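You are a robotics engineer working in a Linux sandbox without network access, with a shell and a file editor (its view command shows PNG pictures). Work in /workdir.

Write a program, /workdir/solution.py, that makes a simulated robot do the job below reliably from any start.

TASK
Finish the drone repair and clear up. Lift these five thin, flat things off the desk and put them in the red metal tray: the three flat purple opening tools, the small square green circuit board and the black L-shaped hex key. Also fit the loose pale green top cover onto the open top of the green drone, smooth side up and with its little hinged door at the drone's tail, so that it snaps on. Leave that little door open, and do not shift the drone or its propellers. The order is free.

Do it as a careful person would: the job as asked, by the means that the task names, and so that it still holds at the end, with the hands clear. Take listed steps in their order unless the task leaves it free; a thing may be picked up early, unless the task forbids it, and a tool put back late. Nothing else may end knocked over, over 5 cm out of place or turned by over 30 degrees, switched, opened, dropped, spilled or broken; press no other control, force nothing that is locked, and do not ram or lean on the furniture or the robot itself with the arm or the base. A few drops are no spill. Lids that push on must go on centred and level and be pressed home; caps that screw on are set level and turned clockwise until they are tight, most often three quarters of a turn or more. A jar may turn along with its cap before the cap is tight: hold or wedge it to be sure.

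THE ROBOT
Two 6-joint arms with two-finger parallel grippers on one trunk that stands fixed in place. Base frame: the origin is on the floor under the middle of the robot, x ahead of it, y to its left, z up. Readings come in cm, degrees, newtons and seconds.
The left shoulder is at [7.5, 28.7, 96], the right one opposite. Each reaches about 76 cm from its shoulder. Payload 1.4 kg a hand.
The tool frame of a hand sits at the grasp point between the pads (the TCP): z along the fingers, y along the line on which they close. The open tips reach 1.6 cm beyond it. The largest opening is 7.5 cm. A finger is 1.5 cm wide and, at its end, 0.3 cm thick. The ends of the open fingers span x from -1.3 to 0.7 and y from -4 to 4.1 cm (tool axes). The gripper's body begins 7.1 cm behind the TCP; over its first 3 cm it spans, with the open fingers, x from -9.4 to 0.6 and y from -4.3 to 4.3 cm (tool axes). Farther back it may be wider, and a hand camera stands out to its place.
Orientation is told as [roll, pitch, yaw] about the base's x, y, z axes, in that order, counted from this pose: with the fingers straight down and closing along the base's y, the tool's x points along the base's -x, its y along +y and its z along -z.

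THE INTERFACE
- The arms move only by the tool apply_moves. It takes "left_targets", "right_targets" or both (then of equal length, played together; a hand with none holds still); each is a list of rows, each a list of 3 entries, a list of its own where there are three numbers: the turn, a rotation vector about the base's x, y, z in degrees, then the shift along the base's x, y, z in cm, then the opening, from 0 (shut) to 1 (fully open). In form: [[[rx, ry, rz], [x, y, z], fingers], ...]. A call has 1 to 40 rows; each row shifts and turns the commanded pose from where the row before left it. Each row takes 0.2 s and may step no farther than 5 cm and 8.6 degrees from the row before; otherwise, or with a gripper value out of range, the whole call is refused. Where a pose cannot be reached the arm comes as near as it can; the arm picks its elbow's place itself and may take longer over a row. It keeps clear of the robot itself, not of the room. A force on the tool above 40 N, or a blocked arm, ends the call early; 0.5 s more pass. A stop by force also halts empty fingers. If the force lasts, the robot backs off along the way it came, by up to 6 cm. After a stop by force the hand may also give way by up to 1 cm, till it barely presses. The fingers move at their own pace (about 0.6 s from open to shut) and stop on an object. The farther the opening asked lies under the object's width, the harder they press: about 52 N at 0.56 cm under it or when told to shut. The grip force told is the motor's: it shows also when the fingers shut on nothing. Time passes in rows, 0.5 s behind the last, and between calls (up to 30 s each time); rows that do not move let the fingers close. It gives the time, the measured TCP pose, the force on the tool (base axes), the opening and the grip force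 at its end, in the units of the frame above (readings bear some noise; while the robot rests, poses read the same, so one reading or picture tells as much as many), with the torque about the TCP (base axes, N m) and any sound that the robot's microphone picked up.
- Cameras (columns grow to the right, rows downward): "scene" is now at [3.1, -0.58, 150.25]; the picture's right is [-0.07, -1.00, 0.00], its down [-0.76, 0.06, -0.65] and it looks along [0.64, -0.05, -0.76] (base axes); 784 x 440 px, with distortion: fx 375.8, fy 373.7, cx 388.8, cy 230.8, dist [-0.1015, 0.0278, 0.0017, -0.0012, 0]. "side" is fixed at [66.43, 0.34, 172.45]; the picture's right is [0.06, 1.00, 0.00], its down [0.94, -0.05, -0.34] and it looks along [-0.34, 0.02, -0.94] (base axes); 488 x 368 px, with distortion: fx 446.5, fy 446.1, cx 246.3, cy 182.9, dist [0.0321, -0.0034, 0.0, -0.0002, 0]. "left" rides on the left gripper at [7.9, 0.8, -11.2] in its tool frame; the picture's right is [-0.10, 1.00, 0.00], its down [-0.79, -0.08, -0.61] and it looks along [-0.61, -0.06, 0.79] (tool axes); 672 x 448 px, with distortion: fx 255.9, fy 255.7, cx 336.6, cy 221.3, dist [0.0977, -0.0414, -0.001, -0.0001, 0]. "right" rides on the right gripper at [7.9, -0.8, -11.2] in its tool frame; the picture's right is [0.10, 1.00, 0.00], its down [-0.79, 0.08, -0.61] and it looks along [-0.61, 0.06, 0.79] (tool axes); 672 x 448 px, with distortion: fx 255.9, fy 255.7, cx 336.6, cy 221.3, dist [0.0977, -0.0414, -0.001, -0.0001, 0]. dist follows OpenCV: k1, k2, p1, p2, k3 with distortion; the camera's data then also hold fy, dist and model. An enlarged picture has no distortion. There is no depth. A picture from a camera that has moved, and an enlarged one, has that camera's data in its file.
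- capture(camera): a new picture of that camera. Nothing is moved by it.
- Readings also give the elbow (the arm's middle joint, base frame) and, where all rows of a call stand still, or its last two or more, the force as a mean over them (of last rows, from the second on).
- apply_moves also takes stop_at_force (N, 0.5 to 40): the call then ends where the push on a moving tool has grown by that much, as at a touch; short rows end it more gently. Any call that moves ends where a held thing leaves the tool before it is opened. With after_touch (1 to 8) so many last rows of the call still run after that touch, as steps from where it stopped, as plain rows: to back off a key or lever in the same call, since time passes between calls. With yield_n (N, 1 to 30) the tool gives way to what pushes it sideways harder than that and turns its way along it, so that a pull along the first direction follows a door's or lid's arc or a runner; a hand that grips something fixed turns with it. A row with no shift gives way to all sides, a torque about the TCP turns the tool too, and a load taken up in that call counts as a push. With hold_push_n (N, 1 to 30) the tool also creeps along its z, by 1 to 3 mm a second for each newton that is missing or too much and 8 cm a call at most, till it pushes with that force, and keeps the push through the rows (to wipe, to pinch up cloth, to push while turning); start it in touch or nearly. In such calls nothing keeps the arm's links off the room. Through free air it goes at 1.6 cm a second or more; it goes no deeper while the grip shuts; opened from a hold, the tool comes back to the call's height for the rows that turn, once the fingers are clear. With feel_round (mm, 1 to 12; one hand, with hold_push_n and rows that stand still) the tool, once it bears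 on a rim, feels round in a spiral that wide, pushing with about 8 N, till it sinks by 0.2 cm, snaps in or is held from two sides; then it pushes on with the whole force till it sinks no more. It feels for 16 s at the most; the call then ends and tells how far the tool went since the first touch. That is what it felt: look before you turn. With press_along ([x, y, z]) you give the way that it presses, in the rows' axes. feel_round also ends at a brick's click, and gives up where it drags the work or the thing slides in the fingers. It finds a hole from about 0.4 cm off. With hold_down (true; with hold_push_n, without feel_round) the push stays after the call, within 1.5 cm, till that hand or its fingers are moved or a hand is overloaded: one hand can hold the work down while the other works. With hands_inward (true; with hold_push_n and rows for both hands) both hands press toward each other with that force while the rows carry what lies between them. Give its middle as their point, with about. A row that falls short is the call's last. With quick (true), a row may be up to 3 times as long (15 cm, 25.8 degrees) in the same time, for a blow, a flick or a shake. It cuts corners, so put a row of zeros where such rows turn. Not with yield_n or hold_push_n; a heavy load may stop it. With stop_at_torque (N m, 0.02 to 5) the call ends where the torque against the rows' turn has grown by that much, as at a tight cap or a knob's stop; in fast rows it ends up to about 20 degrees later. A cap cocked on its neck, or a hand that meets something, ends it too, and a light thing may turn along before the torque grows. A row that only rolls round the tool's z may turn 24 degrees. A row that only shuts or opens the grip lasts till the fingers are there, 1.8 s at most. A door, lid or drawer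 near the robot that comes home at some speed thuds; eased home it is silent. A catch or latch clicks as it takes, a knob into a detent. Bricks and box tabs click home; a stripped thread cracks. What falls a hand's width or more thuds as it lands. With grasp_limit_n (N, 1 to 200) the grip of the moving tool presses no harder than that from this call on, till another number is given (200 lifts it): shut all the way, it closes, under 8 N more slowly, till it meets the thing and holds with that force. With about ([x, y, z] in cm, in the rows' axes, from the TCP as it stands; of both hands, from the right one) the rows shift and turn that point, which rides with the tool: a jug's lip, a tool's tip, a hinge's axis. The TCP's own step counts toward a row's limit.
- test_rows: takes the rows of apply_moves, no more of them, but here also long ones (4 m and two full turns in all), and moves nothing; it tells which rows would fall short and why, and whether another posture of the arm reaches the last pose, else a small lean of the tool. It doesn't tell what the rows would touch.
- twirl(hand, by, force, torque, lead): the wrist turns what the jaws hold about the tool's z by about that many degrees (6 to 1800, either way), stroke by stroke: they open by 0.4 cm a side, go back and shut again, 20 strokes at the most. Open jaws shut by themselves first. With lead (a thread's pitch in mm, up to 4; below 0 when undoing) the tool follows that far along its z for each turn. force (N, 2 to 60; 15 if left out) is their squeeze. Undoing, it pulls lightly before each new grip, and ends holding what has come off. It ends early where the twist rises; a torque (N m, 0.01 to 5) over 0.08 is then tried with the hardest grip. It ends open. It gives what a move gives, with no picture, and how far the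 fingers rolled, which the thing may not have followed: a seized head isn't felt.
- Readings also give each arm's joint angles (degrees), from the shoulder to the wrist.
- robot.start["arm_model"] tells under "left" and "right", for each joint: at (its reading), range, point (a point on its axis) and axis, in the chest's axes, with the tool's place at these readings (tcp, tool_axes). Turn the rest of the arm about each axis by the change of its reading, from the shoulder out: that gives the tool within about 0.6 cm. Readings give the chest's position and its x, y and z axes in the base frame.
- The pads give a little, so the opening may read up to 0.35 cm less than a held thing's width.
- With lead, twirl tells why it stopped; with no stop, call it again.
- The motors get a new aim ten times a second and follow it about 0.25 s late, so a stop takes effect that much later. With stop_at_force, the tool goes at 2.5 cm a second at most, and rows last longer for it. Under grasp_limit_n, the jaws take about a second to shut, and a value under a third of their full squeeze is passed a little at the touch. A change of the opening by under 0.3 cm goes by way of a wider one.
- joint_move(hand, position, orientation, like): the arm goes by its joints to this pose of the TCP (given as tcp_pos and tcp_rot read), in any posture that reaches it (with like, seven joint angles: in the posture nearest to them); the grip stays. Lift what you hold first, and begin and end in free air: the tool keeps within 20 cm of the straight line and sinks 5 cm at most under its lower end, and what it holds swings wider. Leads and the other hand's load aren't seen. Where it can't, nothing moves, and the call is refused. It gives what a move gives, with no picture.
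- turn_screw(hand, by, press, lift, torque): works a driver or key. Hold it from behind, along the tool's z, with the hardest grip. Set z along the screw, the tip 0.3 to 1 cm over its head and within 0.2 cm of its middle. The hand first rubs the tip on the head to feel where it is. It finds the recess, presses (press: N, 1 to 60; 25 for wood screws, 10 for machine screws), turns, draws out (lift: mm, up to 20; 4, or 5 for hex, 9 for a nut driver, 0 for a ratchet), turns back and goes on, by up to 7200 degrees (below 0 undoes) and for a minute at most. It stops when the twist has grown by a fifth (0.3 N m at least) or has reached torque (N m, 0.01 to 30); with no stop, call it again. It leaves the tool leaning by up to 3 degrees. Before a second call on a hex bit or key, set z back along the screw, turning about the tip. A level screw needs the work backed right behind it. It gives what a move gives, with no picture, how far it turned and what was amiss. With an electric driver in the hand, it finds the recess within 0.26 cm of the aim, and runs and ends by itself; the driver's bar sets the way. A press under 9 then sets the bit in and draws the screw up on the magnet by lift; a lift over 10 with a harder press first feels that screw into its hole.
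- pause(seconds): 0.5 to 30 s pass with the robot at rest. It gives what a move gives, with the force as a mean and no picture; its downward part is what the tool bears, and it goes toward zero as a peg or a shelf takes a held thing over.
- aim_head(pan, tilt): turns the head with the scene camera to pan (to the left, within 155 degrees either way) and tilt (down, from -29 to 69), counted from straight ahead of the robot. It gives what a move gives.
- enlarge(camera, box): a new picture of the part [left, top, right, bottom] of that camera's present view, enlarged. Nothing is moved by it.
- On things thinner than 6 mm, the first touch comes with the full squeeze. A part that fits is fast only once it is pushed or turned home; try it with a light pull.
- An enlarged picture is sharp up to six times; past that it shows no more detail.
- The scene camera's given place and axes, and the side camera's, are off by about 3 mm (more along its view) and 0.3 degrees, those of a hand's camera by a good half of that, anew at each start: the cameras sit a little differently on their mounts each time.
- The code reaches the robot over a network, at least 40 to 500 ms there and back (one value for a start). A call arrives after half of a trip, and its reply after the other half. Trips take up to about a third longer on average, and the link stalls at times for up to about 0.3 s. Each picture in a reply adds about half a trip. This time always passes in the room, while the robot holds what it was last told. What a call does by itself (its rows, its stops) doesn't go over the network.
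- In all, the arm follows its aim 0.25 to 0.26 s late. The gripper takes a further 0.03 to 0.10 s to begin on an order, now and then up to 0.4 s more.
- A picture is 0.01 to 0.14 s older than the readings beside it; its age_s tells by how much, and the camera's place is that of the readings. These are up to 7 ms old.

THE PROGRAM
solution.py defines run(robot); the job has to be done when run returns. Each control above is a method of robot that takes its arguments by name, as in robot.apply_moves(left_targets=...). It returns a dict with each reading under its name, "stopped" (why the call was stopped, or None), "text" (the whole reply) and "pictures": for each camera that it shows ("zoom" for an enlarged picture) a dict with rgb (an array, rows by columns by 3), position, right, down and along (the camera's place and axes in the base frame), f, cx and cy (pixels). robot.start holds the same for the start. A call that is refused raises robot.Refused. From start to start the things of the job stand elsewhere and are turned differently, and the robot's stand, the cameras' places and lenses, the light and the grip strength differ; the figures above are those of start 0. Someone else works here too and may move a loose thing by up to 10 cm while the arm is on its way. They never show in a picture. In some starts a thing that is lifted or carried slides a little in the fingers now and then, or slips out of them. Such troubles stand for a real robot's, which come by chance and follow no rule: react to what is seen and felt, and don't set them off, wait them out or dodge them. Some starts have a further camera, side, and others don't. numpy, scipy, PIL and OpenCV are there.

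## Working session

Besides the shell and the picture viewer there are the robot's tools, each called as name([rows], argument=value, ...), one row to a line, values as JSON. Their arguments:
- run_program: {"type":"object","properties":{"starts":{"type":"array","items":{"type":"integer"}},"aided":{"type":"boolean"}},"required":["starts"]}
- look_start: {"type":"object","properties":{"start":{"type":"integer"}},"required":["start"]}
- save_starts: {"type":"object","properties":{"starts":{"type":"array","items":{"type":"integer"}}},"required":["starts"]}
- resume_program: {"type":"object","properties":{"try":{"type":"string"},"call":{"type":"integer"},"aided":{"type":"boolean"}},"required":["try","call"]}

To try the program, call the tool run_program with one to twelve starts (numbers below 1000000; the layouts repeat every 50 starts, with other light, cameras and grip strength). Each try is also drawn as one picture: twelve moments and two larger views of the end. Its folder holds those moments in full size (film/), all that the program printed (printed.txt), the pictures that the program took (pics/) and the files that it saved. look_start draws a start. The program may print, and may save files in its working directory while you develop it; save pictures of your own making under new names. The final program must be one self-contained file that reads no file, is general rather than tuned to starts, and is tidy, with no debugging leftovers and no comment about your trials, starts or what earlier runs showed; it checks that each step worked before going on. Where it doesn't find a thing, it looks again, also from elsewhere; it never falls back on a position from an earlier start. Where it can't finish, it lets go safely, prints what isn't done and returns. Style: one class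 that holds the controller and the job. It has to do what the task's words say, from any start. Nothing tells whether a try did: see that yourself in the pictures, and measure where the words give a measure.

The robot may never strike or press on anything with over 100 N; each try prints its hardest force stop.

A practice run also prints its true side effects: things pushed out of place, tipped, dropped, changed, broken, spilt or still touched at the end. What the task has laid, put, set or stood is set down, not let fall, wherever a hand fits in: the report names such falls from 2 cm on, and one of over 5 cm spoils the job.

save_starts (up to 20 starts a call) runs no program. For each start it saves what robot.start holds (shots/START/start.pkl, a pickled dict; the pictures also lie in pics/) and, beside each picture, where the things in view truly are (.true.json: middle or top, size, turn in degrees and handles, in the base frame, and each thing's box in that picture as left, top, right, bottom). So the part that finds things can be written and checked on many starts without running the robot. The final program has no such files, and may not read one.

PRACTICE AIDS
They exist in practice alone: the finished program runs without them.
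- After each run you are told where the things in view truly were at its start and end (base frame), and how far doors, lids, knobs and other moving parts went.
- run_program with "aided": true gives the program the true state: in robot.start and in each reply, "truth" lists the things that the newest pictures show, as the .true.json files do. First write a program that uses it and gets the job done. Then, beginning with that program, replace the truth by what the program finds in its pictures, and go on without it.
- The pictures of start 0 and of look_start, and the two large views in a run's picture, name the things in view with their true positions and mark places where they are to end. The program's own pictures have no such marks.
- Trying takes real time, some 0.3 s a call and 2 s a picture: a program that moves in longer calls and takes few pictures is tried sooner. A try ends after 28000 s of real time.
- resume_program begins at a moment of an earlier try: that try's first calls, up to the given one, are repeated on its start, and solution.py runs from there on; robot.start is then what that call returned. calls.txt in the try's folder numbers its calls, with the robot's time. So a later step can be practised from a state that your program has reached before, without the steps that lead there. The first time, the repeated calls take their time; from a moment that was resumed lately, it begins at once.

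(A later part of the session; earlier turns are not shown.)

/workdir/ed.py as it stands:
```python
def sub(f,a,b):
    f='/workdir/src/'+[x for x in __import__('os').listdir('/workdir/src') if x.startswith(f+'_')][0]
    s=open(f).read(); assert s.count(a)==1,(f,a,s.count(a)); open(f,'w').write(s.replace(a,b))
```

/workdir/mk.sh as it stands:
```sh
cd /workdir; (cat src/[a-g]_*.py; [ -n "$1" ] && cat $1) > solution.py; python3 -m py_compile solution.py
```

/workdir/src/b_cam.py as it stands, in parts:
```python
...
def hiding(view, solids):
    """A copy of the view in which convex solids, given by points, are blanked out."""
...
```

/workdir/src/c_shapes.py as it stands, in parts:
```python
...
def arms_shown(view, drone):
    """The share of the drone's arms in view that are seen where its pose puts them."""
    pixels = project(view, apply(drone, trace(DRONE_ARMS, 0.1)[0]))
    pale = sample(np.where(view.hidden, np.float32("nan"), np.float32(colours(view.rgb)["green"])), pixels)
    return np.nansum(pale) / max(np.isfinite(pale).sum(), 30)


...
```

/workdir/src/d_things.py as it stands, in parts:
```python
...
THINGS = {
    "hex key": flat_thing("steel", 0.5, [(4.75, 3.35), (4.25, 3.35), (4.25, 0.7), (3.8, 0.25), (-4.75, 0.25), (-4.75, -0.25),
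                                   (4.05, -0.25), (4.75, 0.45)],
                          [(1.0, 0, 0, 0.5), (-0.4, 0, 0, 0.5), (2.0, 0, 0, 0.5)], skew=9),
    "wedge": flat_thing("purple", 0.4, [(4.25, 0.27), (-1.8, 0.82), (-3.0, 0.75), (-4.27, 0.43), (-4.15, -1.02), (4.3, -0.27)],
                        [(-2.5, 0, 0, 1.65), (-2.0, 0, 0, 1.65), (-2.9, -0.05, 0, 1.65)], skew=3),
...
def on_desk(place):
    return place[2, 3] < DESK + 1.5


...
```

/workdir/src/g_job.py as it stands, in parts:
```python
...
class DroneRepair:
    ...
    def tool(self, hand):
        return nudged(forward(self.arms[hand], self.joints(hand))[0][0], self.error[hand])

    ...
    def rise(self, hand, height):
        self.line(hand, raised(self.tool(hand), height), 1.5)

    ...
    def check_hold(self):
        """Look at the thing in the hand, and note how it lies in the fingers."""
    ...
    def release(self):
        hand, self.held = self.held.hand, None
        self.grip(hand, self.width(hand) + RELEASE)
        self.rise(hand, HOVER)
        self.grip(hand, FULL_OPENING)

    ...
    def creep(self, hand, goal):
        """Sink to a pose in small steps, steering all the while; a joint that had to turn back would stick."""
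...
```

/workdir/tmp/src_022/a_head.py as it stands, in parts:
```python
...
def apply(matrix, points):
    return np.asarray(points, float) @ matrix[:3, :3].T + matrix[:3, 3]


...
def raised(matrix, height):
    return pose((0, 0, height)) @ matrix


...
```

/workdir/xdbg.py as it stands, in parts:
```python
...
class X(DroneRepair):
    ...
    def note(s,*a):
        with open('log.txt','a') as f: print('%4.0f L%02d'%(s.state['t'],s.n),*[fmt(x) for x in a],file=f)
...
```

run_program(starts=[59,66,69,55,60], aided=true)

```text
start 59: the program ran to its end; ended at 133 s after 81 calls; force stops 0; side effects: none; picture: runs/032_start59/film.png
truly, at the start (base frame, cm): hex key middle [48.1, -25.0, 75.2], turned -176.0 degrees; red battery tray top [55.2, -0.5, 75.2], turned 84.0 degrees; wide opening wedge middle [56.7, -11.6, 75.2], turned 68.0 degrees; pry tool middle [43.5, -16.9, 75.2], turned -91.0 degrees; steel case opener middle [58.0, -21.2, 75.2], turned -62.0 degrees; spare motor board middle [47.3, -38.4, 75.1], turned -80.0 degrees; camera drone middle [50.1, 15.1, 77.0], turned -166.0 degrees; front right second propeller blade middle [40.1, 7.2, 80.1], turned to -0.0 degrees (shut 0.0, open 360.0); front right motor middle [42.9, 8.5, 79.5], turned to 0.0 degrees (shut 0.0, open 360.0); rear right second propeller blade middle [35.8, 20.0, 78.0], turned to -0.0 degrees (shut 0.0, open 360.0); front right first propeller blade middle [44.1, 6.3, 80.1], turned to -0.0 degrees (shut 0.0, open 360.0); rear right first propeller blade middle [39.7, 18.0, 78.0], turned to 0.0 degrees (shut 0.0, open 360.0); front right drone arm middle [44.1, 9.4, 78.1], turned to 0.0 degrees (shut 0.0, open 100.0); rear right motor middle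 [39.1, 20.7, 77.4], turned to 0.0 degrees (shut 0.0, open 360.0); rear right drone arm middle [41.4, 20.0, 76.5], turned to 0.0 degrees (shut 0.0, open 100.0); drone camera middle [52.1, 9.0, 77.1], turned to 0.0 degrees (shut 0.0, open -85.0)
truly, at the end (base frame, cm): hex key middle [48.1, -25.0, 75.2], turned -176.0 degrees; red battery tray top [55.2, -0.5, 75.2], turned 84.0 degrees; wide opening wedge middle [56.7, -11.6, 75.2], turned 68.0 degrees; pry tool middle [43.5, -16.9, 75.2], turned -91.0 degrees; steel case opener middle [58.0, -21.2, 75.2], turned -62.0 degrees; spare motor board middle [47.3, -38.4, 75.1], turned -80.0 degrees; camera drone middle [50.1, 15.1, 77.0], turned -166.0 degrees; rear right second propeller blade middle [35.9, 20.0, 78.0], turned to 0.0 degrees (shut 0.0, open 360.0); rear right motor middle [39.1, 20.7, 77.4], turned to 0.0 degrees (shut 0.0, open 360.0); rear right first propeller blade middle [39.7, 18.0, 78.0], turned to 0.0 degrees (shut 0.0, open 360.0); rear right drone arm middle [41.5, 20.0, 76.5], turned to 0.0 degrees (shut 0.0, open 100.0); battery door middle [48.6, 21.1, 79.5], turned to 0.1 degrees (shut 75.0, open 0.0); chipped propeller blade middle [53.5, 26.3, 78.1], turned to 0.0 degrees (shut 0.0, open 360.0)
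truly, parts that move: front right second propeller blade turns from 0 (shut) to 360 (open) degrees: -0 at the start, -0 to -0 on the way, -0 at the end; front right motor turns from 0 (shut) to 360 (open) degrees: 0 at the start, 0 to 0 on the way, 0 at the end; rear right second propeller blade turns from 0 (shut) to 360 (open) degrees: -0 at the start, -0 to -0 on the way, 0 at the end; front right first propeller blade turns from 0 (shut) to 360 (open) degrees: -0 at the start, -0 to -0 on the way, -0 at the end; rear right first propeller blade turns from 0 (shut) to 360 (open) degrees: 0 at the start, 0 to 0 on the way, 0 at the end; front right drone arm turns from 0 (shut) to 100 (open) degrees: 0 at the start, 0 to 0 on the way, 0 at the end; rear right motor turns from 0 (shut) to 360 (open) degrees: 0 at the start, 0 to 0 on the way, 0 at the end; rear right drone arm turns from 0 (shut) to 100 (open) degrees: 0 at the start, 0 to 0 on the way, 0 at the end
True

start 66: the program ran to its end; ended at 138 s after 84 calls; force stops 0; side effects: none; picture: runs/032_start66/film.png
truly, at the start (base frame, cm): hex key middle [34.0, -18.0, 75.2], turned 90.0 degrees; red battery tray top [41.5, -2.9, 75.2], turned 90.0 degrees; wide opening wedge middle [42.4, -16.8, 75.2], turned 178.0 degrees; pry tool middle [48.6, -14.0, 75.2], turned -28.0 degrees; steel case opener middle [49.7, -22.6, 75.2], turned -50.0 degrees; spare motor board middle [40.5, -35.2, 75.1], turned -78.0 degrees; camera drone middle [40.3, 12.0, 77.0], turned -152.0 degrees; front right second propeller blade middle [32.5, 2.0, 80.1], turned to -0.0 degrees (shut 0.0, open 360.0); front right motor middle [34.9, 4.0, 79.5], turned to 0.0 degrees (shut 0.0, open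 360.0); front right first propeller blade middle [36.6, 2.0, 80.1], turned to -0.0 degrees (shut 0.0, open 360.0); front right drone arm middle [35.9, 5.1, 78.1], turned to 0.0 degrees (shut 0.0, open 100.0); rear right first propeller blade middle [29.6, 12.4, 78.0], turned to 0.0 degrees (shut 0.0, open 360.0); rear right second propeller blade middle [25.3, 13.4, 78.0], turned to -0.0 degrees (shut 0.0, open 360.0); rear right motor middle [28.4, 14.8, 77.4], turned to 0.0 degrees (shut 0.0, open 360.0); rear right drone arm middle [30.8, 14.7, 76.5], turned to 0.0 degrees (shut 0.0, open 100.0); drone camera middle [43.8, 6.6, 77.1], turned to 0.0 degrees (shut 0.0, open -85.0)
truly, at the end (base frame, cm): hex key middle [34.0, -18.0, 75.2], turned 90.0 degrees; red battery tray top [41.5, -2.9, 75.2], turned 90.0 degrees; wide opening wedge middle [42.4, -16.8, 75.2], turned 178.0 degrees; pry tool middle [48.6, -14.0, 75.2], turned -28.0 degrees; steel case opener middle [49.7, -22.6, 75.2], turned -50.0 degrees; spare motor board middle [40.5, -35.2, 75.1], turned -78.0 degrees; camera drone middle [40.3, 12.1, 77.0], turned -152.0 degrees; chipped propeller blade middle [40.9, 23.7, 78.1], turned to 0.0 degrees (shut 0.0, open 360.0); screw of the chipped propeller blade middle [43.5, 24.0, 78.2], turned -156.0 degrees; battery door middle [37.4, 17.6, 79.5], turned to 0.1 degrees (shut 75.0, open 0.0); rear right motor middle [28.3, 14.8, 77.4], turned to 0.0 degrees (shut 0.0, open 360.0); rear left first propeller blade middle [42.1, 22.1, 78.0], turned to -0.0 degrees (shut 0.0, open 360.0); rear right second propeller blade middle [25.3, 13.4, 78.0], turned to -0.1 degrees (shut 0.0, open 360.0); rear left motor middle [43.9, 24.1, 77.4], turned to -0.0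 degrees (shut 0.0, open 360.0); screw of the rear left first propeller blade middle [44.5, 23.6, 78.1], turned -156.0 degrees; rear right drone arm middle [30.7, 14.8, 76.5], turned to 0.0 degrees (shut 0.0, open 100.0)
truly, parts that move: front right second propeller blade turns from 0 (shut) to 360 (open) degrees: -0 at the start, -0 to -0 on the way, -0 at the end; front right motor turns from 0 (shut) to 360 (open) degrees: 0 at the start, 0 to 0 on the way, 0 at the end; front right first propeller blade turns from 0 (shut) to 360 (open) degrees: -0 at the start, -0 to -0 on the way, -0 at the end; front right drone arm turns from 0 (shut) to 100 (open) degrees: 0 at the start, 0 to 0.2 on the way, 0.2 at the end; rear right first propeller blade turns from 0 (shut) to 360 (open) degrees: 0 at the start, 0 to 0 on the way, 0 at the end; rear right second propeller blade turns from 0 (shut) to 360 (open) degrees: -0 at the start, -0.1 to -0 on the way, -0.1 at the end; rear right motor turns from 0 (shut) to 360 (open) degrees: 0 at the start, 0 to 0 on the way, 0 at the end; rear right drone arm turns from 0 (shut) to 100 (open) degrees: 0 at the start, 0 to 0 on the way, 0 at the end
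True

start 69: the program ran to its end; ended at 153 s after 66 calls; force stops 0; side effects: none; picture: runs/032_start69/film.png
truly, at the start (base frame, cm): hex key middle [35.9, -27.7, 75.2], turned -4.0 degrees; red battery tray top [44.5, -3.8, 75.2], turned 13.0 degrees; wide opening wedge middle [36.7, -17.2, 75.2], turned 132.0 degrees; pry tool middle [45.8, -19.2, 75.2], turned 13.0 degrees; steel case opener middle [32.6, -35.5, 75.2], turned 37.0 degrees; spare motor board middle [48.4, -27.2, 75.1], turned -90.0 degrees; camera drone middle [45.5, 11.5, 77.0], turned -94.0 degrees; rear right second propeller blade middle [36.4, -0.5, 78.0], turned to -0.1 degrees (shut 0.0, open 360.0); rear right motor middle [36.8, 2.8, 77.4], turned to 0.3 degrees (shut 0.0, open 360.0); rear right first propeller blade middle [39.5, 2.8, 78.0], turned to 4.8 degrees (shut 0.0, open 360.0); rear right drone arm middle [38.2, 4.8, 76.5], turned to 0.0 degrees (shut 0.0, open 100.0); chipped propeller blade middle [36.0, 18.2, 78.1], turned to -0.0 degrees (shut 0.0, open 360.0); rear left first propeller blade middle [38.0, 18.3, 78.0], turned to 0.0 degrees (shut 0.0, open 360.0); front right motor middle [49.5, 2.7, 79.5], turned to 0.0 degrees (shut 0.0, open 360.0); red battery tray middle [44.5, -3.8, 76.7], turned 13.0 degrees; front right second propeller blade middle [49.9, -0.5, 80.1], turned to -0.0 degrees (shut 0.0, open 360.0)
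truly, at the end (base frame, cm): hex key middle [35.9, -27.7, 75.2], turned -4.0 degrees; red battery tray top [44.5, -3.8, 75.2], turned 13.0 degrees; wide opening wedge middle [36.7, -17.2, 75.2], turned 132.0 degrees; pry tool middle [45.8, -19.2, 75.2], turned 13.0 degrees; steel case opener middle [32.6, -35.5, 75.2], turned 37.0 degrees; spare motor board middle [48.4, -27.2, 75.1], turned -90.0 degrees; camera drone middle [45.5, 11.5, 77.0], turned -94.0 degrees; chipped propeller blade middle [36.0, 18.2, 78.1], turned to 0.0 degrees (shut 0.0, open 360.0); rear left first propeller blade middle [37.9, 18.3, 78.0], turned to 0.0 degrees (shut 0.0, open 360.0); rear left drone arm middle [38.5, 19.0, 76.5], turned to 0.0 degrees (shut 0.0, open 100.0); battery door middle [39.3, 12.0, 79.5], turned to 0.1 degrees (shut 75.0, open 0.0); screw of the front left first propeller blade middle [50.4, 20.7, 80.1], turned -98.0 degrees; front left first propeller blade middle [48.8, 18.6, 80.0], turned to 0.0 degrees (shut 0.0, open 360.0); front left motor middle [50.2, 20.3, 79.5], turned to 0.0 degrees (shut 0.0, open 360.0); screw of the front left second propeller blade middle [50.5, 19.7, 80.3], turned -98.0 degrees; front left second propeller blade middle [48.6, 17.6, 80.2], turned to 0.0 degrees (shut 0.0, open 360.0)
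truly, parts that move: rear right second propeller blade turns from 0 (shut) to 360 (open) degrees: -0.1 at the start, -0.1 to -0.1 on the way, -0.1 at the end; rear right motor turns from 0 (shut) to 360 (open) degrees: 0.3 at the start, 0.3 to 0.3 on the way, 0.3 at the end; rear right first propeller blade turns from 0 (shut) to 360 (open) degrees: 4.8 at the start, 4.8 to 4.8 on the way, 4.8 at the end; rear right drone arm turns from 0 (shut) to 100 (open) degrees: 0 at the start, 0 to 0 on the way, 0 at the end; chipped propeller blade turns from 0 (shut) to 360 (open) degrees: -0 at the start, -0 to -0 on the way, 0 at the end; rear left first propeller blade turns from 0 (shut) to 360 (open) degrees: 0 at the start, 0 to 0 on the way, 0 at the end; front right motor turns from 0 (shut) to 360 (open) degrees: 0 at the start, 0 to 0 on the way, 0 at the end; front right second propeller blade turns from 0 (shut) to 360 (open) degrees: -0 at the start, -0 to -0 on the way, -0 at the end
True

start 55: the program ran to its end; ended at 106 s after 64 calls; force stops 0; side effects: none; picture: runs/032_start55/film.png
truly, at the start (base frame, cm): hex key middle [39.6, -20.1, 75.2], turned 5.0 degrees; red battery tray top [48.9, -2.3, 75.2], turned -129.0 degrees; wide opening wedge middle [44.7, -13.1, 75.2], turned 83.0 degrees; pry tool middle [50.5, -23.7, 75.2], turned -137.0 degrees; steel case opener middle [56.2, -15.6, 75.2], turned -165.0 degrees; spare motor board middle [56.6, -32.3, 75.1], turned -74.0 degrees; camera drone middle [44.1, 14.6, 77.0], turned -11.0 degrees; rear left motor middle [33.7, 7.6, 77.4], turned to 0.0 degrees (shut 0.0, open 360.0); chipped propeller blade middle [36.2, 6.0, 78.1], turned to -0.0 degrees (shut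 0.0, open 360.0); rear left first propeller blade middle [36.3, 8.0, 78.0], turned to 0.0 degrees (shut 0.0, open 360.0); rear left drone arm middle [35.8, 8.6, 76.5], turned to 0.0 degrees (shut 0.0, open 100.0); front left first propeller blade middle [37.4, 18.8, 80.0], turned to 0.0 degrees (shut 0.0, open 360.0); front left second propeller blade middle [38.3, 18.5, 80.2], turned to 0.0 degrees (shut 0.0, open 360.0); front left motor middle [35.9, 20.3, 79.5], turned to -0.0 degrees (shut 0.0, open 360.0); front left drone arm middle [37.1, 19.6, 78.1], turned to 0.0 degrees (shut 0.0, open 100.0); drone camera middle [44.8, 21.1, 77.1], turned to 0.0 degrees (shut 0.0, open -85.0)
truly, at the end (base frame, cm): hex key middle [39.6, -20.1, 75.2], turned 5.0 degrees; red battery tray top [48.9, -2.3, 75.2], turned -129.0 degrees; wide opening wedge middle [44.7, -13.1, 75.2], turned 83.0 degrees; pry tool middle [50.5, -23.7, 75.2], turned -137.0 degrees; steel case opener middle [56.2, -15.6, 75.2], turned -165.0 degrees; spare motor board middle [56.6, -32.3, 75.1], turned -74.0 degrees; camera drone middle [44.0, 14.5, 77.0], turned -12.0 degrees; screw of the front left second propeller blade middle [36.5, 20.5, 80.3], turned -15.0 degrees; front left motor middle [35.9, 20.2, 79.5], turned to 0.1 degrees (shut 0.0, open 360.0); front left first propeller blade middle [37.5, 18.7, 80.0], turned to 0.1 degrees (shut 0.0, open 360.0); front left drone arm middle [37.2, 19.5, 78.1], turned to 0.1 degrees (shut 0.0, open 100.0); front left second propeller blade middle [38.4, 18.4, 80.2], turned to 0.1 degrees (shut 0.0, open 360.0); drone camera middle [44.8, 20.9, 77.1], turned to 0.0 degrees (shut 0.0, open -85.0); drone top cover middle [43.8, 15.3, 79.0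], turned -11.0 degrees
truly, parts that move: rear left motor turns from 0 (shut) to 360 (open) degrees: 0 at the start, 0 to 0 on the way, 0 at the end; chipped propeller blade turns from 0 (shut) to 360 (open) degrees: -0 at the start, -0 to -0 on the way, -0 at the end; rear left first propeller blade turns from 0 (shut) to 360 (open) degrees: 0 at the start, 0 to 0.1 on the way, 0.1 at the end; rear left drone arm turns from 0 (shut) to 100 (open) degrees: 0 at the start, 0 to 0 on the way, 0 at the end; front left first propeller blade turns from 0 (shut) to 360 (open) degrees: 0 at the start, 0 to 0.3 on the way, 0.1 at the end; front left second propeller blade turns from 0 (shut) to 360 (open) degrees: 0 at the start, 0 to 0.2 on the way, 0.1 at the end; front left motor turns from 0 (shut) to 360 (open) degrees: -0 at the start, -0 to 0.1 on the way, 0.1 at the end; front left drone arm turns from 0 (shut) to 100 (open) degrees: 0 at the start, 0 to 0.2 on the way, 0.1 at the end
True

start 60: the program ran to its end; ended at 118 s after 58 calls; force stops 0; side effects: none; picture: runs/032_start60/film.png
truly, at the start (base frame, cm): hex key middle [31.7, -8.8, 75.2], turned 85.0 degrees; red battery tray top [42.6, 1.5, 75.2], turned -77.0 degrees; wide opening wedge middle [38.7, -6.0, 75.2], turned 90.0 degrees; pry tool middle [41.0, -10.6, 75.2], turned 98.0 degrees; steel case opener middle [49.1, -17.2, 75.2], turned -85.0 degrees; spare motor board middle [35.5, -24.7, 75.1], turned -38.0 degrees; camera drone middle [44.4, 19.5, 77.0], turned 8.0 degrees; front left first propeller blade middle [36.8, 21.3, 80.0], turned to 0.0 degrees (shut 0.0, open 360.0); front left second propeller blade middle [37.8, 21.3, 80.2], turned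 to 0.0 degrees (shut 0.0, open 360.0); front left motor middle [34.9, 22.2, 79.5], turned to -0.0 degrees (shut 0.0, open 360.0); rear left motor middle [36.9, 9.5, 77.4], turned to -0.1 degrees (shut 0.0, open 360.0); rear left first propeller blade middle [39.3, 10.7, 78.0], turned to -0.2 degrees (shut 0.0, open 360.0); chipped propeller blade middle [39.8, 8.8, 78.1], turned to -0.0 degrees (shut 0.0, open 360.0); front left drone arm middle [36.3, 22.0, 78.1], turned to 0.1 degrees (shut 0.0, open 100.0); rear left drone arm middle [38.6, 11.1, 76.5], turned to 0.0 degrees (shut 0.0, open 100.0); drone camera middle [43.0, 25.8, 77.1], turned to 0.0 degrees (shut 0.0, open -85.0)
truly, at the end (base frame, cm): hex key middle [31.7, -8.8, 75.2], turned 85.0 degrees; red battery tray top [42.6, 1.5, 75.2], turned -77.0 degrees; wide opening wedge middle [38.7, -6.0, 75.2], turned 90.0 degrees; pry tool middle [41.0, -10.6, 75.2], turned 98.0 degrees; steel case opener middle [49.1, -17.2, 75.2], turned -85.0 degrees; spare motor board middle [35.5, -24.7, 75.1], turned -38.0 degrees; camera drone middle [44.4, 19.5, 77.0], turned 7.0 degrees; screw of the front left second propeller blade middle [35.3, 22.7, 80.3], turned 4.0 degrees; front left motor middle [34.9, 22.3, 79.5], turned to -0.0 degrees (shut 0.0, open 360.0); front left first propeller blade middle [36.8, 21.3, 80.0], turned to 0.1 degrees (shut 0.0, open 360.0); front left second propeller blade middle [37.8, 21.3, 80.2], turned to 0.1 degrees (shut 0.0, open 360.0); front left drone arm middle [36.3, 22.0, 78.1], turned to 0.0 degrees (shut 0.0, open 100.0); drone camera middle [43.1, 25.8, 77.1], turned to 0.0 degrees (shut 0.0, open -85.0); drone top cover middle [43.9, 20.3, 79.0], turned 8.0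 degrees; front right first propeller blade middle [51.4, 27.6, 80.1], turned to -0.1 degrees (shut 0.0, open 360.0); screw of the front right first propeller blade middle [52.0, 25.2, 80.2], turned 4.0 degrees
truly, parts that move: front left first propeller blade turns from 0 (shut) to 360 (open) degrees: 0 at the start, 0 to 0.1 on the way, 0.1 at the end; front left second propeller blade turns from 0 (shut) to 360 (open) degrees: 0 at the start, 0 to 0.1 on the way, 0.1 at the end; front left motor turns from 0 (shut) to 360 (open) degrees: -0 at the start, -0 to -0 on the way, -0 at the end; rear left motor turns from 0 (shut) to 360 (open) degrees: -0.1 at the start, -0.1 to -0.1 on the way, -0.1 at the end; rear left first propeller blade turns from 0 (shut) to 360 (open) degrees: -0.2 at the start, -0.2 to -0.2 on the way, -0.2 at the end; chipped propeller blade turns from 0 (shut) to 360 (open) degrees: -0 at the start, -0 to -0 on the way, -0 at the end; front left drone arm turns from 0 (shut) to 100 (open) degrees: 0.1 at the start, 0 to 0.1 on the way, 0 at the end; rear left drone arm turns from 0 (shut) to 100 (open) degrees: 0 at the start, 0 to 0 on the way, 0 at the end
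True
```

```bash
cd /workdir; for n in 59 66 69 55 60; do echo == $n; grep -E "ERR|want|TRUE|seated|EVENT|down" runs/032_start$n/log.txt | cut -c10-170 | sed 's/  */ /g'; done
```

```text
== 59
TRUE high False [-0.05 0.02 1.5 ] [-0.01 0.03 1.6 ] [50.1, 15.1] -166.00
ERR 0.07 0.03 1.68 | 0.0 -0.1 -0.2
ERR 0.06 -0.06 0.94 | -0.2 0.0 -0.1 False
ERR 0.04 -0.05 0.86 | 0.0 -0.1 -0.0 False
ERR 0.04 0.02 0.67 | 0.0 -0.1 -0.0 False
ERR 0.06 0.01 0.51 | -0.1 -0.1 -0.1 False
ERR 0.03 -0.03 0.22 | -0.1 -0.1 -0.1 False
ERR 0.00 -0.01 0.14 | -0.1 -0.1 -0.1 False
TRUE crept False [ 0.02 -0.1 0.1 ] [-0.03 -0.07 0.2 ] [50.1, 15.1] -166.00
TRUE released False [ 0.02 -0.1 -0.1 ] [ 0.07 -0.09 0.3 ] [50.1, 15.1] -166.00
seated 0.79 False [0.07 -0.01 0.14 | 1.0 1.3 0.5]
down False [ 0.09 0.03 -0.24]
down False [ 0.1 0.06 -0.35]
down False [ 0.1 0.06 -0.35]
down False [ 0.06 0.07 -0.44]
EVENT snap None 51.28 14.17 79.68 h-19 t10 s0
down True [-0.01 0.04 -0.03]
seated 0.83 True [0.09 0.00 0.15 | 0.7 -1.1 0.5]
seated 0.83 True [0.10 0.00 0.15 | 0.7 -1.2 0.5]
TRUE end True [ 0.04 -0.01 0. ] [ 0.07 -0.09 0. ] [50.1, 15.1] -166.00
== 66
TRUE high False [-0.01 -0.04 1.6 ] [0.08 0.02 1.7 ] [40.3, 12.1] -152.00
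ERR 0.08 -0.01 1.56 | -0.2 0.0 -0.0
ERR -0.00 -0.09 0.80 | -0.3 0.1 0.4 False
ERR 0.00 -0.09 0.42 | -0.3 0.2 0.4 False
ERR -0.00 -0.02 0.29 | -0.3 0.1 0.5 False
ERR 0.05 -0.02 0.10 | -0.3 0.2 0.4 False
TRUE crept False [ 0.08 -0.08 0.2 ] [ 0.17 -0.03 0.3 ] [40.3, 12.1] -152.00
TRUE released False [ 0.08 -0.08 -0.1 ] [ 0.17 -0.03 0.3 ] [40.3, 12.1] -152.00
seated 0.66 False [0.04 -0.03 0.00 | -0.8 2.5 0.4]
down False [-0.01 -0.08 -0.14]
down False [-0.01 -0.05 -0.54]
down False [ 0.02 -0.07 -0.61]
down False [-0. -0.04 -0.66]
down False [-0. 0.01 -0.04]
down False [-0. 0.04 -0.1 ]
EVENT snap None 41.13 12.18 79.31 h-27 t-0 s-0
down True [-0.03 0.03 -0.1 ]
seated 0.66 True [0.05 -0.05 0.04 | -0.3 -0.2 0.1]
seated 0.69 True [0.06 -0.04 0.01 | -0.2 -0.5 0.2]
TRUE end True [ 0.08 -0.08 0. ] [ 0.03 -0.07 0. ] [40.3, 12.1] -152.00
== 69
TRUE high False [-0.12 0.13 1.7 ] [-0.08 0.17 1.9 ] [45.5, 11.5] -94.00
ERR -0.01 0.04 1.71 | 0.5 0.2 0.1
ERR 0.09 0.13 1.08 | -0.0 -0.2 0.2 False
ERR 0.05 -0.02 0.84 | -0.0 -0.1 0.1 False
ERR 0.04 0.07 0.60 | 0.1 0.0 0.1 False
ERR 0.02 0.06 0.48 | 0.1 -0.1 0.1 False
ERR 0.09 0.01 0.20 | 0.0 -0.2 0.2 False
ERR 0.05 -0.05 0.06 | -0.1 -0.3 0.1 False
TRUE crept False [-0. -0.06 0.2 ] [ 0.03 -0.02 0.3 ] [45.5, 11.5] -94.00
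TRUE released False [-0. -0.06 -0.1 ] [ 0.13 -0.02 0.3 ] [45.5, 11.5] -94.00
seated 0.72 False [0.08 -0.07 -0.01 | -0.9 1.8 0.3]
down False [ 0.03 -0.01 -0.25]
down False [-0. -0.04 -0.31]
down False [ 0.02 -0.03 -0.33]
down False [ 0.05 -0.04 -0.36]
EVENT snap None 46.74 12.34 79.77 h-23 t-0 s-0
down True [ 0.02 0.02 -0.02]
seated 0.77 True [0.13 -0.08 -0.02 | -0.5 -0.3 0.0]
seated 0.75 True [0.13 -0.08 -0.01 | -0.5 -0.4 0.0]
TRUE end True [-0. -0.06 0. ] [ 0.03 -0.02 0. ] [45.5, 11.5] -94.00
== 55
TRUE high False [0.01 0.24 1.3 ] [0.07 0.24 1.4 ] [44.1, 14.6] -11.00
ERR 0.10 0.11 1.36 | 0.8 -0.6 0.0
ERR 0.16 0.06 0.94 | 0.1 -0.1 -0.1 False
ERR 0.06 -0.00 0.79 | -0.3 -0.0 -0.1 False
ERR 0.09 -0.07 0.74 | -0.4 0.1 0.0 False
ERR 0.00 -0.08 0.61 | -0.6 0.1 -0.1 False
ERR -0.01 -0.09 0.55 | -0.7 0.1 -0.1 False
ERR 0.03 0.01 0.28 | -0.7 0.1 -0.1 False
ERR 0.07 -0.12 0.27 | -0.9 0.2 0.0 False
ERR -0.08 -0.22 0.21 | -1.2 0.3 -0.1 False
ERR -0.00 -0.04 0.02 | -1.1 0.3 -0.1 False
TRUE crept False [ 0.06 -0.04 0. ] [ 0.11 -0.07 0.2 ] [44.0, 14.5] -12.00
down False [-0.03 -0. -0.03]
down False [-0.03 -0.02 -0.08]
down False [-0.08 -0.04 -0.12]
EVENT snap None 44.01 14.00 78.27 h-100 t-1 s1
down True [-0.04 -0.07 -0.16]
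TRUE released True [-0.04 -0.06 0. ] [ 0.01 -0.09 0. ] [44.0, 14.5] -12.00
seated 0.71 True [-0.05 -0.13 0.06 | -0.7 -0.5 -1.1]
seated 0.69 True [-0.05 -0.10 -0.03 | -0.9 -2.0 -0.1]
TRUE end True [-0.04 -0.06 0. ] [ 0.01 -0.09 0. ] [44.0, 14.5] -12.00
== 60
TRUE high False [-0.02 -0.02 1.5 ] [-0. -0.02 1.6 ] [44.4, 19.5] 8.00
ERR -0.00 0.03 1.65 | -0.2 -0.2 -0.1
ERR -0.05 0.05 0.97 | 0.2 0.3 0.0 False
ERR -0.01 -0.04 0.82 | 0.1 0.3 0.0 False
ERR -0.02 -0.03 0.66 | -0.0 0.3 0.0 False
ERR -0.03 -0.02 0.39 | 0.1 0.3 0.0 False
ERR 0.10 0.05 0.17 | 0.2 0.2 0.0 False
ERR 0.06 0.02 0.08 | 0.1 0.3 0.0 False
TRUE crept False [-0.04 -0.11 0.1 ] [-0. -0.13 0.2 ] [44.4, 19.5] 7.00
down False [-0. -0.02 -0.05]
down False [-0. -0.03 -0.07]
down False [-0.01 -0.04 -0.08]
EVENT snap None 43.93 19.13 77.92 h-80 t-2 s-1
down True [-0.01 -0.05 -0.17]
TRUE released True [ 0.07 -0.02 -0. ] [ 0.1 -0.14 -0. ] [44.4, 19.5] 7.00
seated 0.70 True [0.13 -0.06 -0.01 | -1.3 -0.1 -0.1]
seated 0.74 True [0.14 -0.06 -0.02 | -0.9 -0.0 -0.2]
TRUE end True [ 0.07 -0.02 -0. ] [ 0.1 -0.14 -0. ] [44.4, 19.5] 7.00
```

```bash
cd /workdir; python3 - <<'EOF'
from ed import sub
sub('g','''        if place[0, 3] < self.edge + 4: ''','''        if not on_desk(place):
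            self.lift_off_drone()
        elif place[0, 3] < self.edge + 4: ''')
sub('g','''    def check_drone(self):
        view, cover = self.check_hold(), apply(self.tool(self.held.hand) @ self.held.hold, THINGS["cover"].body)
        shown = arms_shown(hiding(view, [cover]), self.drone)
        self.note('arms', shown)
        if shown < 0.4:
            raise RuntimeError("the drone is no longer where it was")
''','''    def look_past_cover(self):
        view = self.check_hold()
        return hiding(view, [apply(self.tool(self.held.hand) @ self.held.hold, THINGS["cover"].body)])

    def check_drone(self):
        shown = arms_shown(self.look_past_cover(), self.drone)
        self.note('arms', shown)
        if shown < 0.4:
            raise RuntimeError("the drone is no longer where it was")

    def lift_off_drone(self):
        """Raise the cover a little, and let go again if the fingers have caught the drone too."""
        hand = self.held.hand
        start = self.tool(hand)
        self.rise(hand, 1.2)
        view = self.look_past_cover()
        self.note('lifted', arms_shown(view, raised(self.drone, 1.2)), arms_shown(view, self.drone))
        if arms_shown(view, raised(self.drone, 1.2)) > arms_shown(view, self.drone):
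            self.creep(hand, start)
            self.release()
            raise RuntimeError("the drone came up with its cover")
''')
EOF
cp -r src tmp/src_032; sh mk.sh xdbg.py
```

```text
(no output)
```

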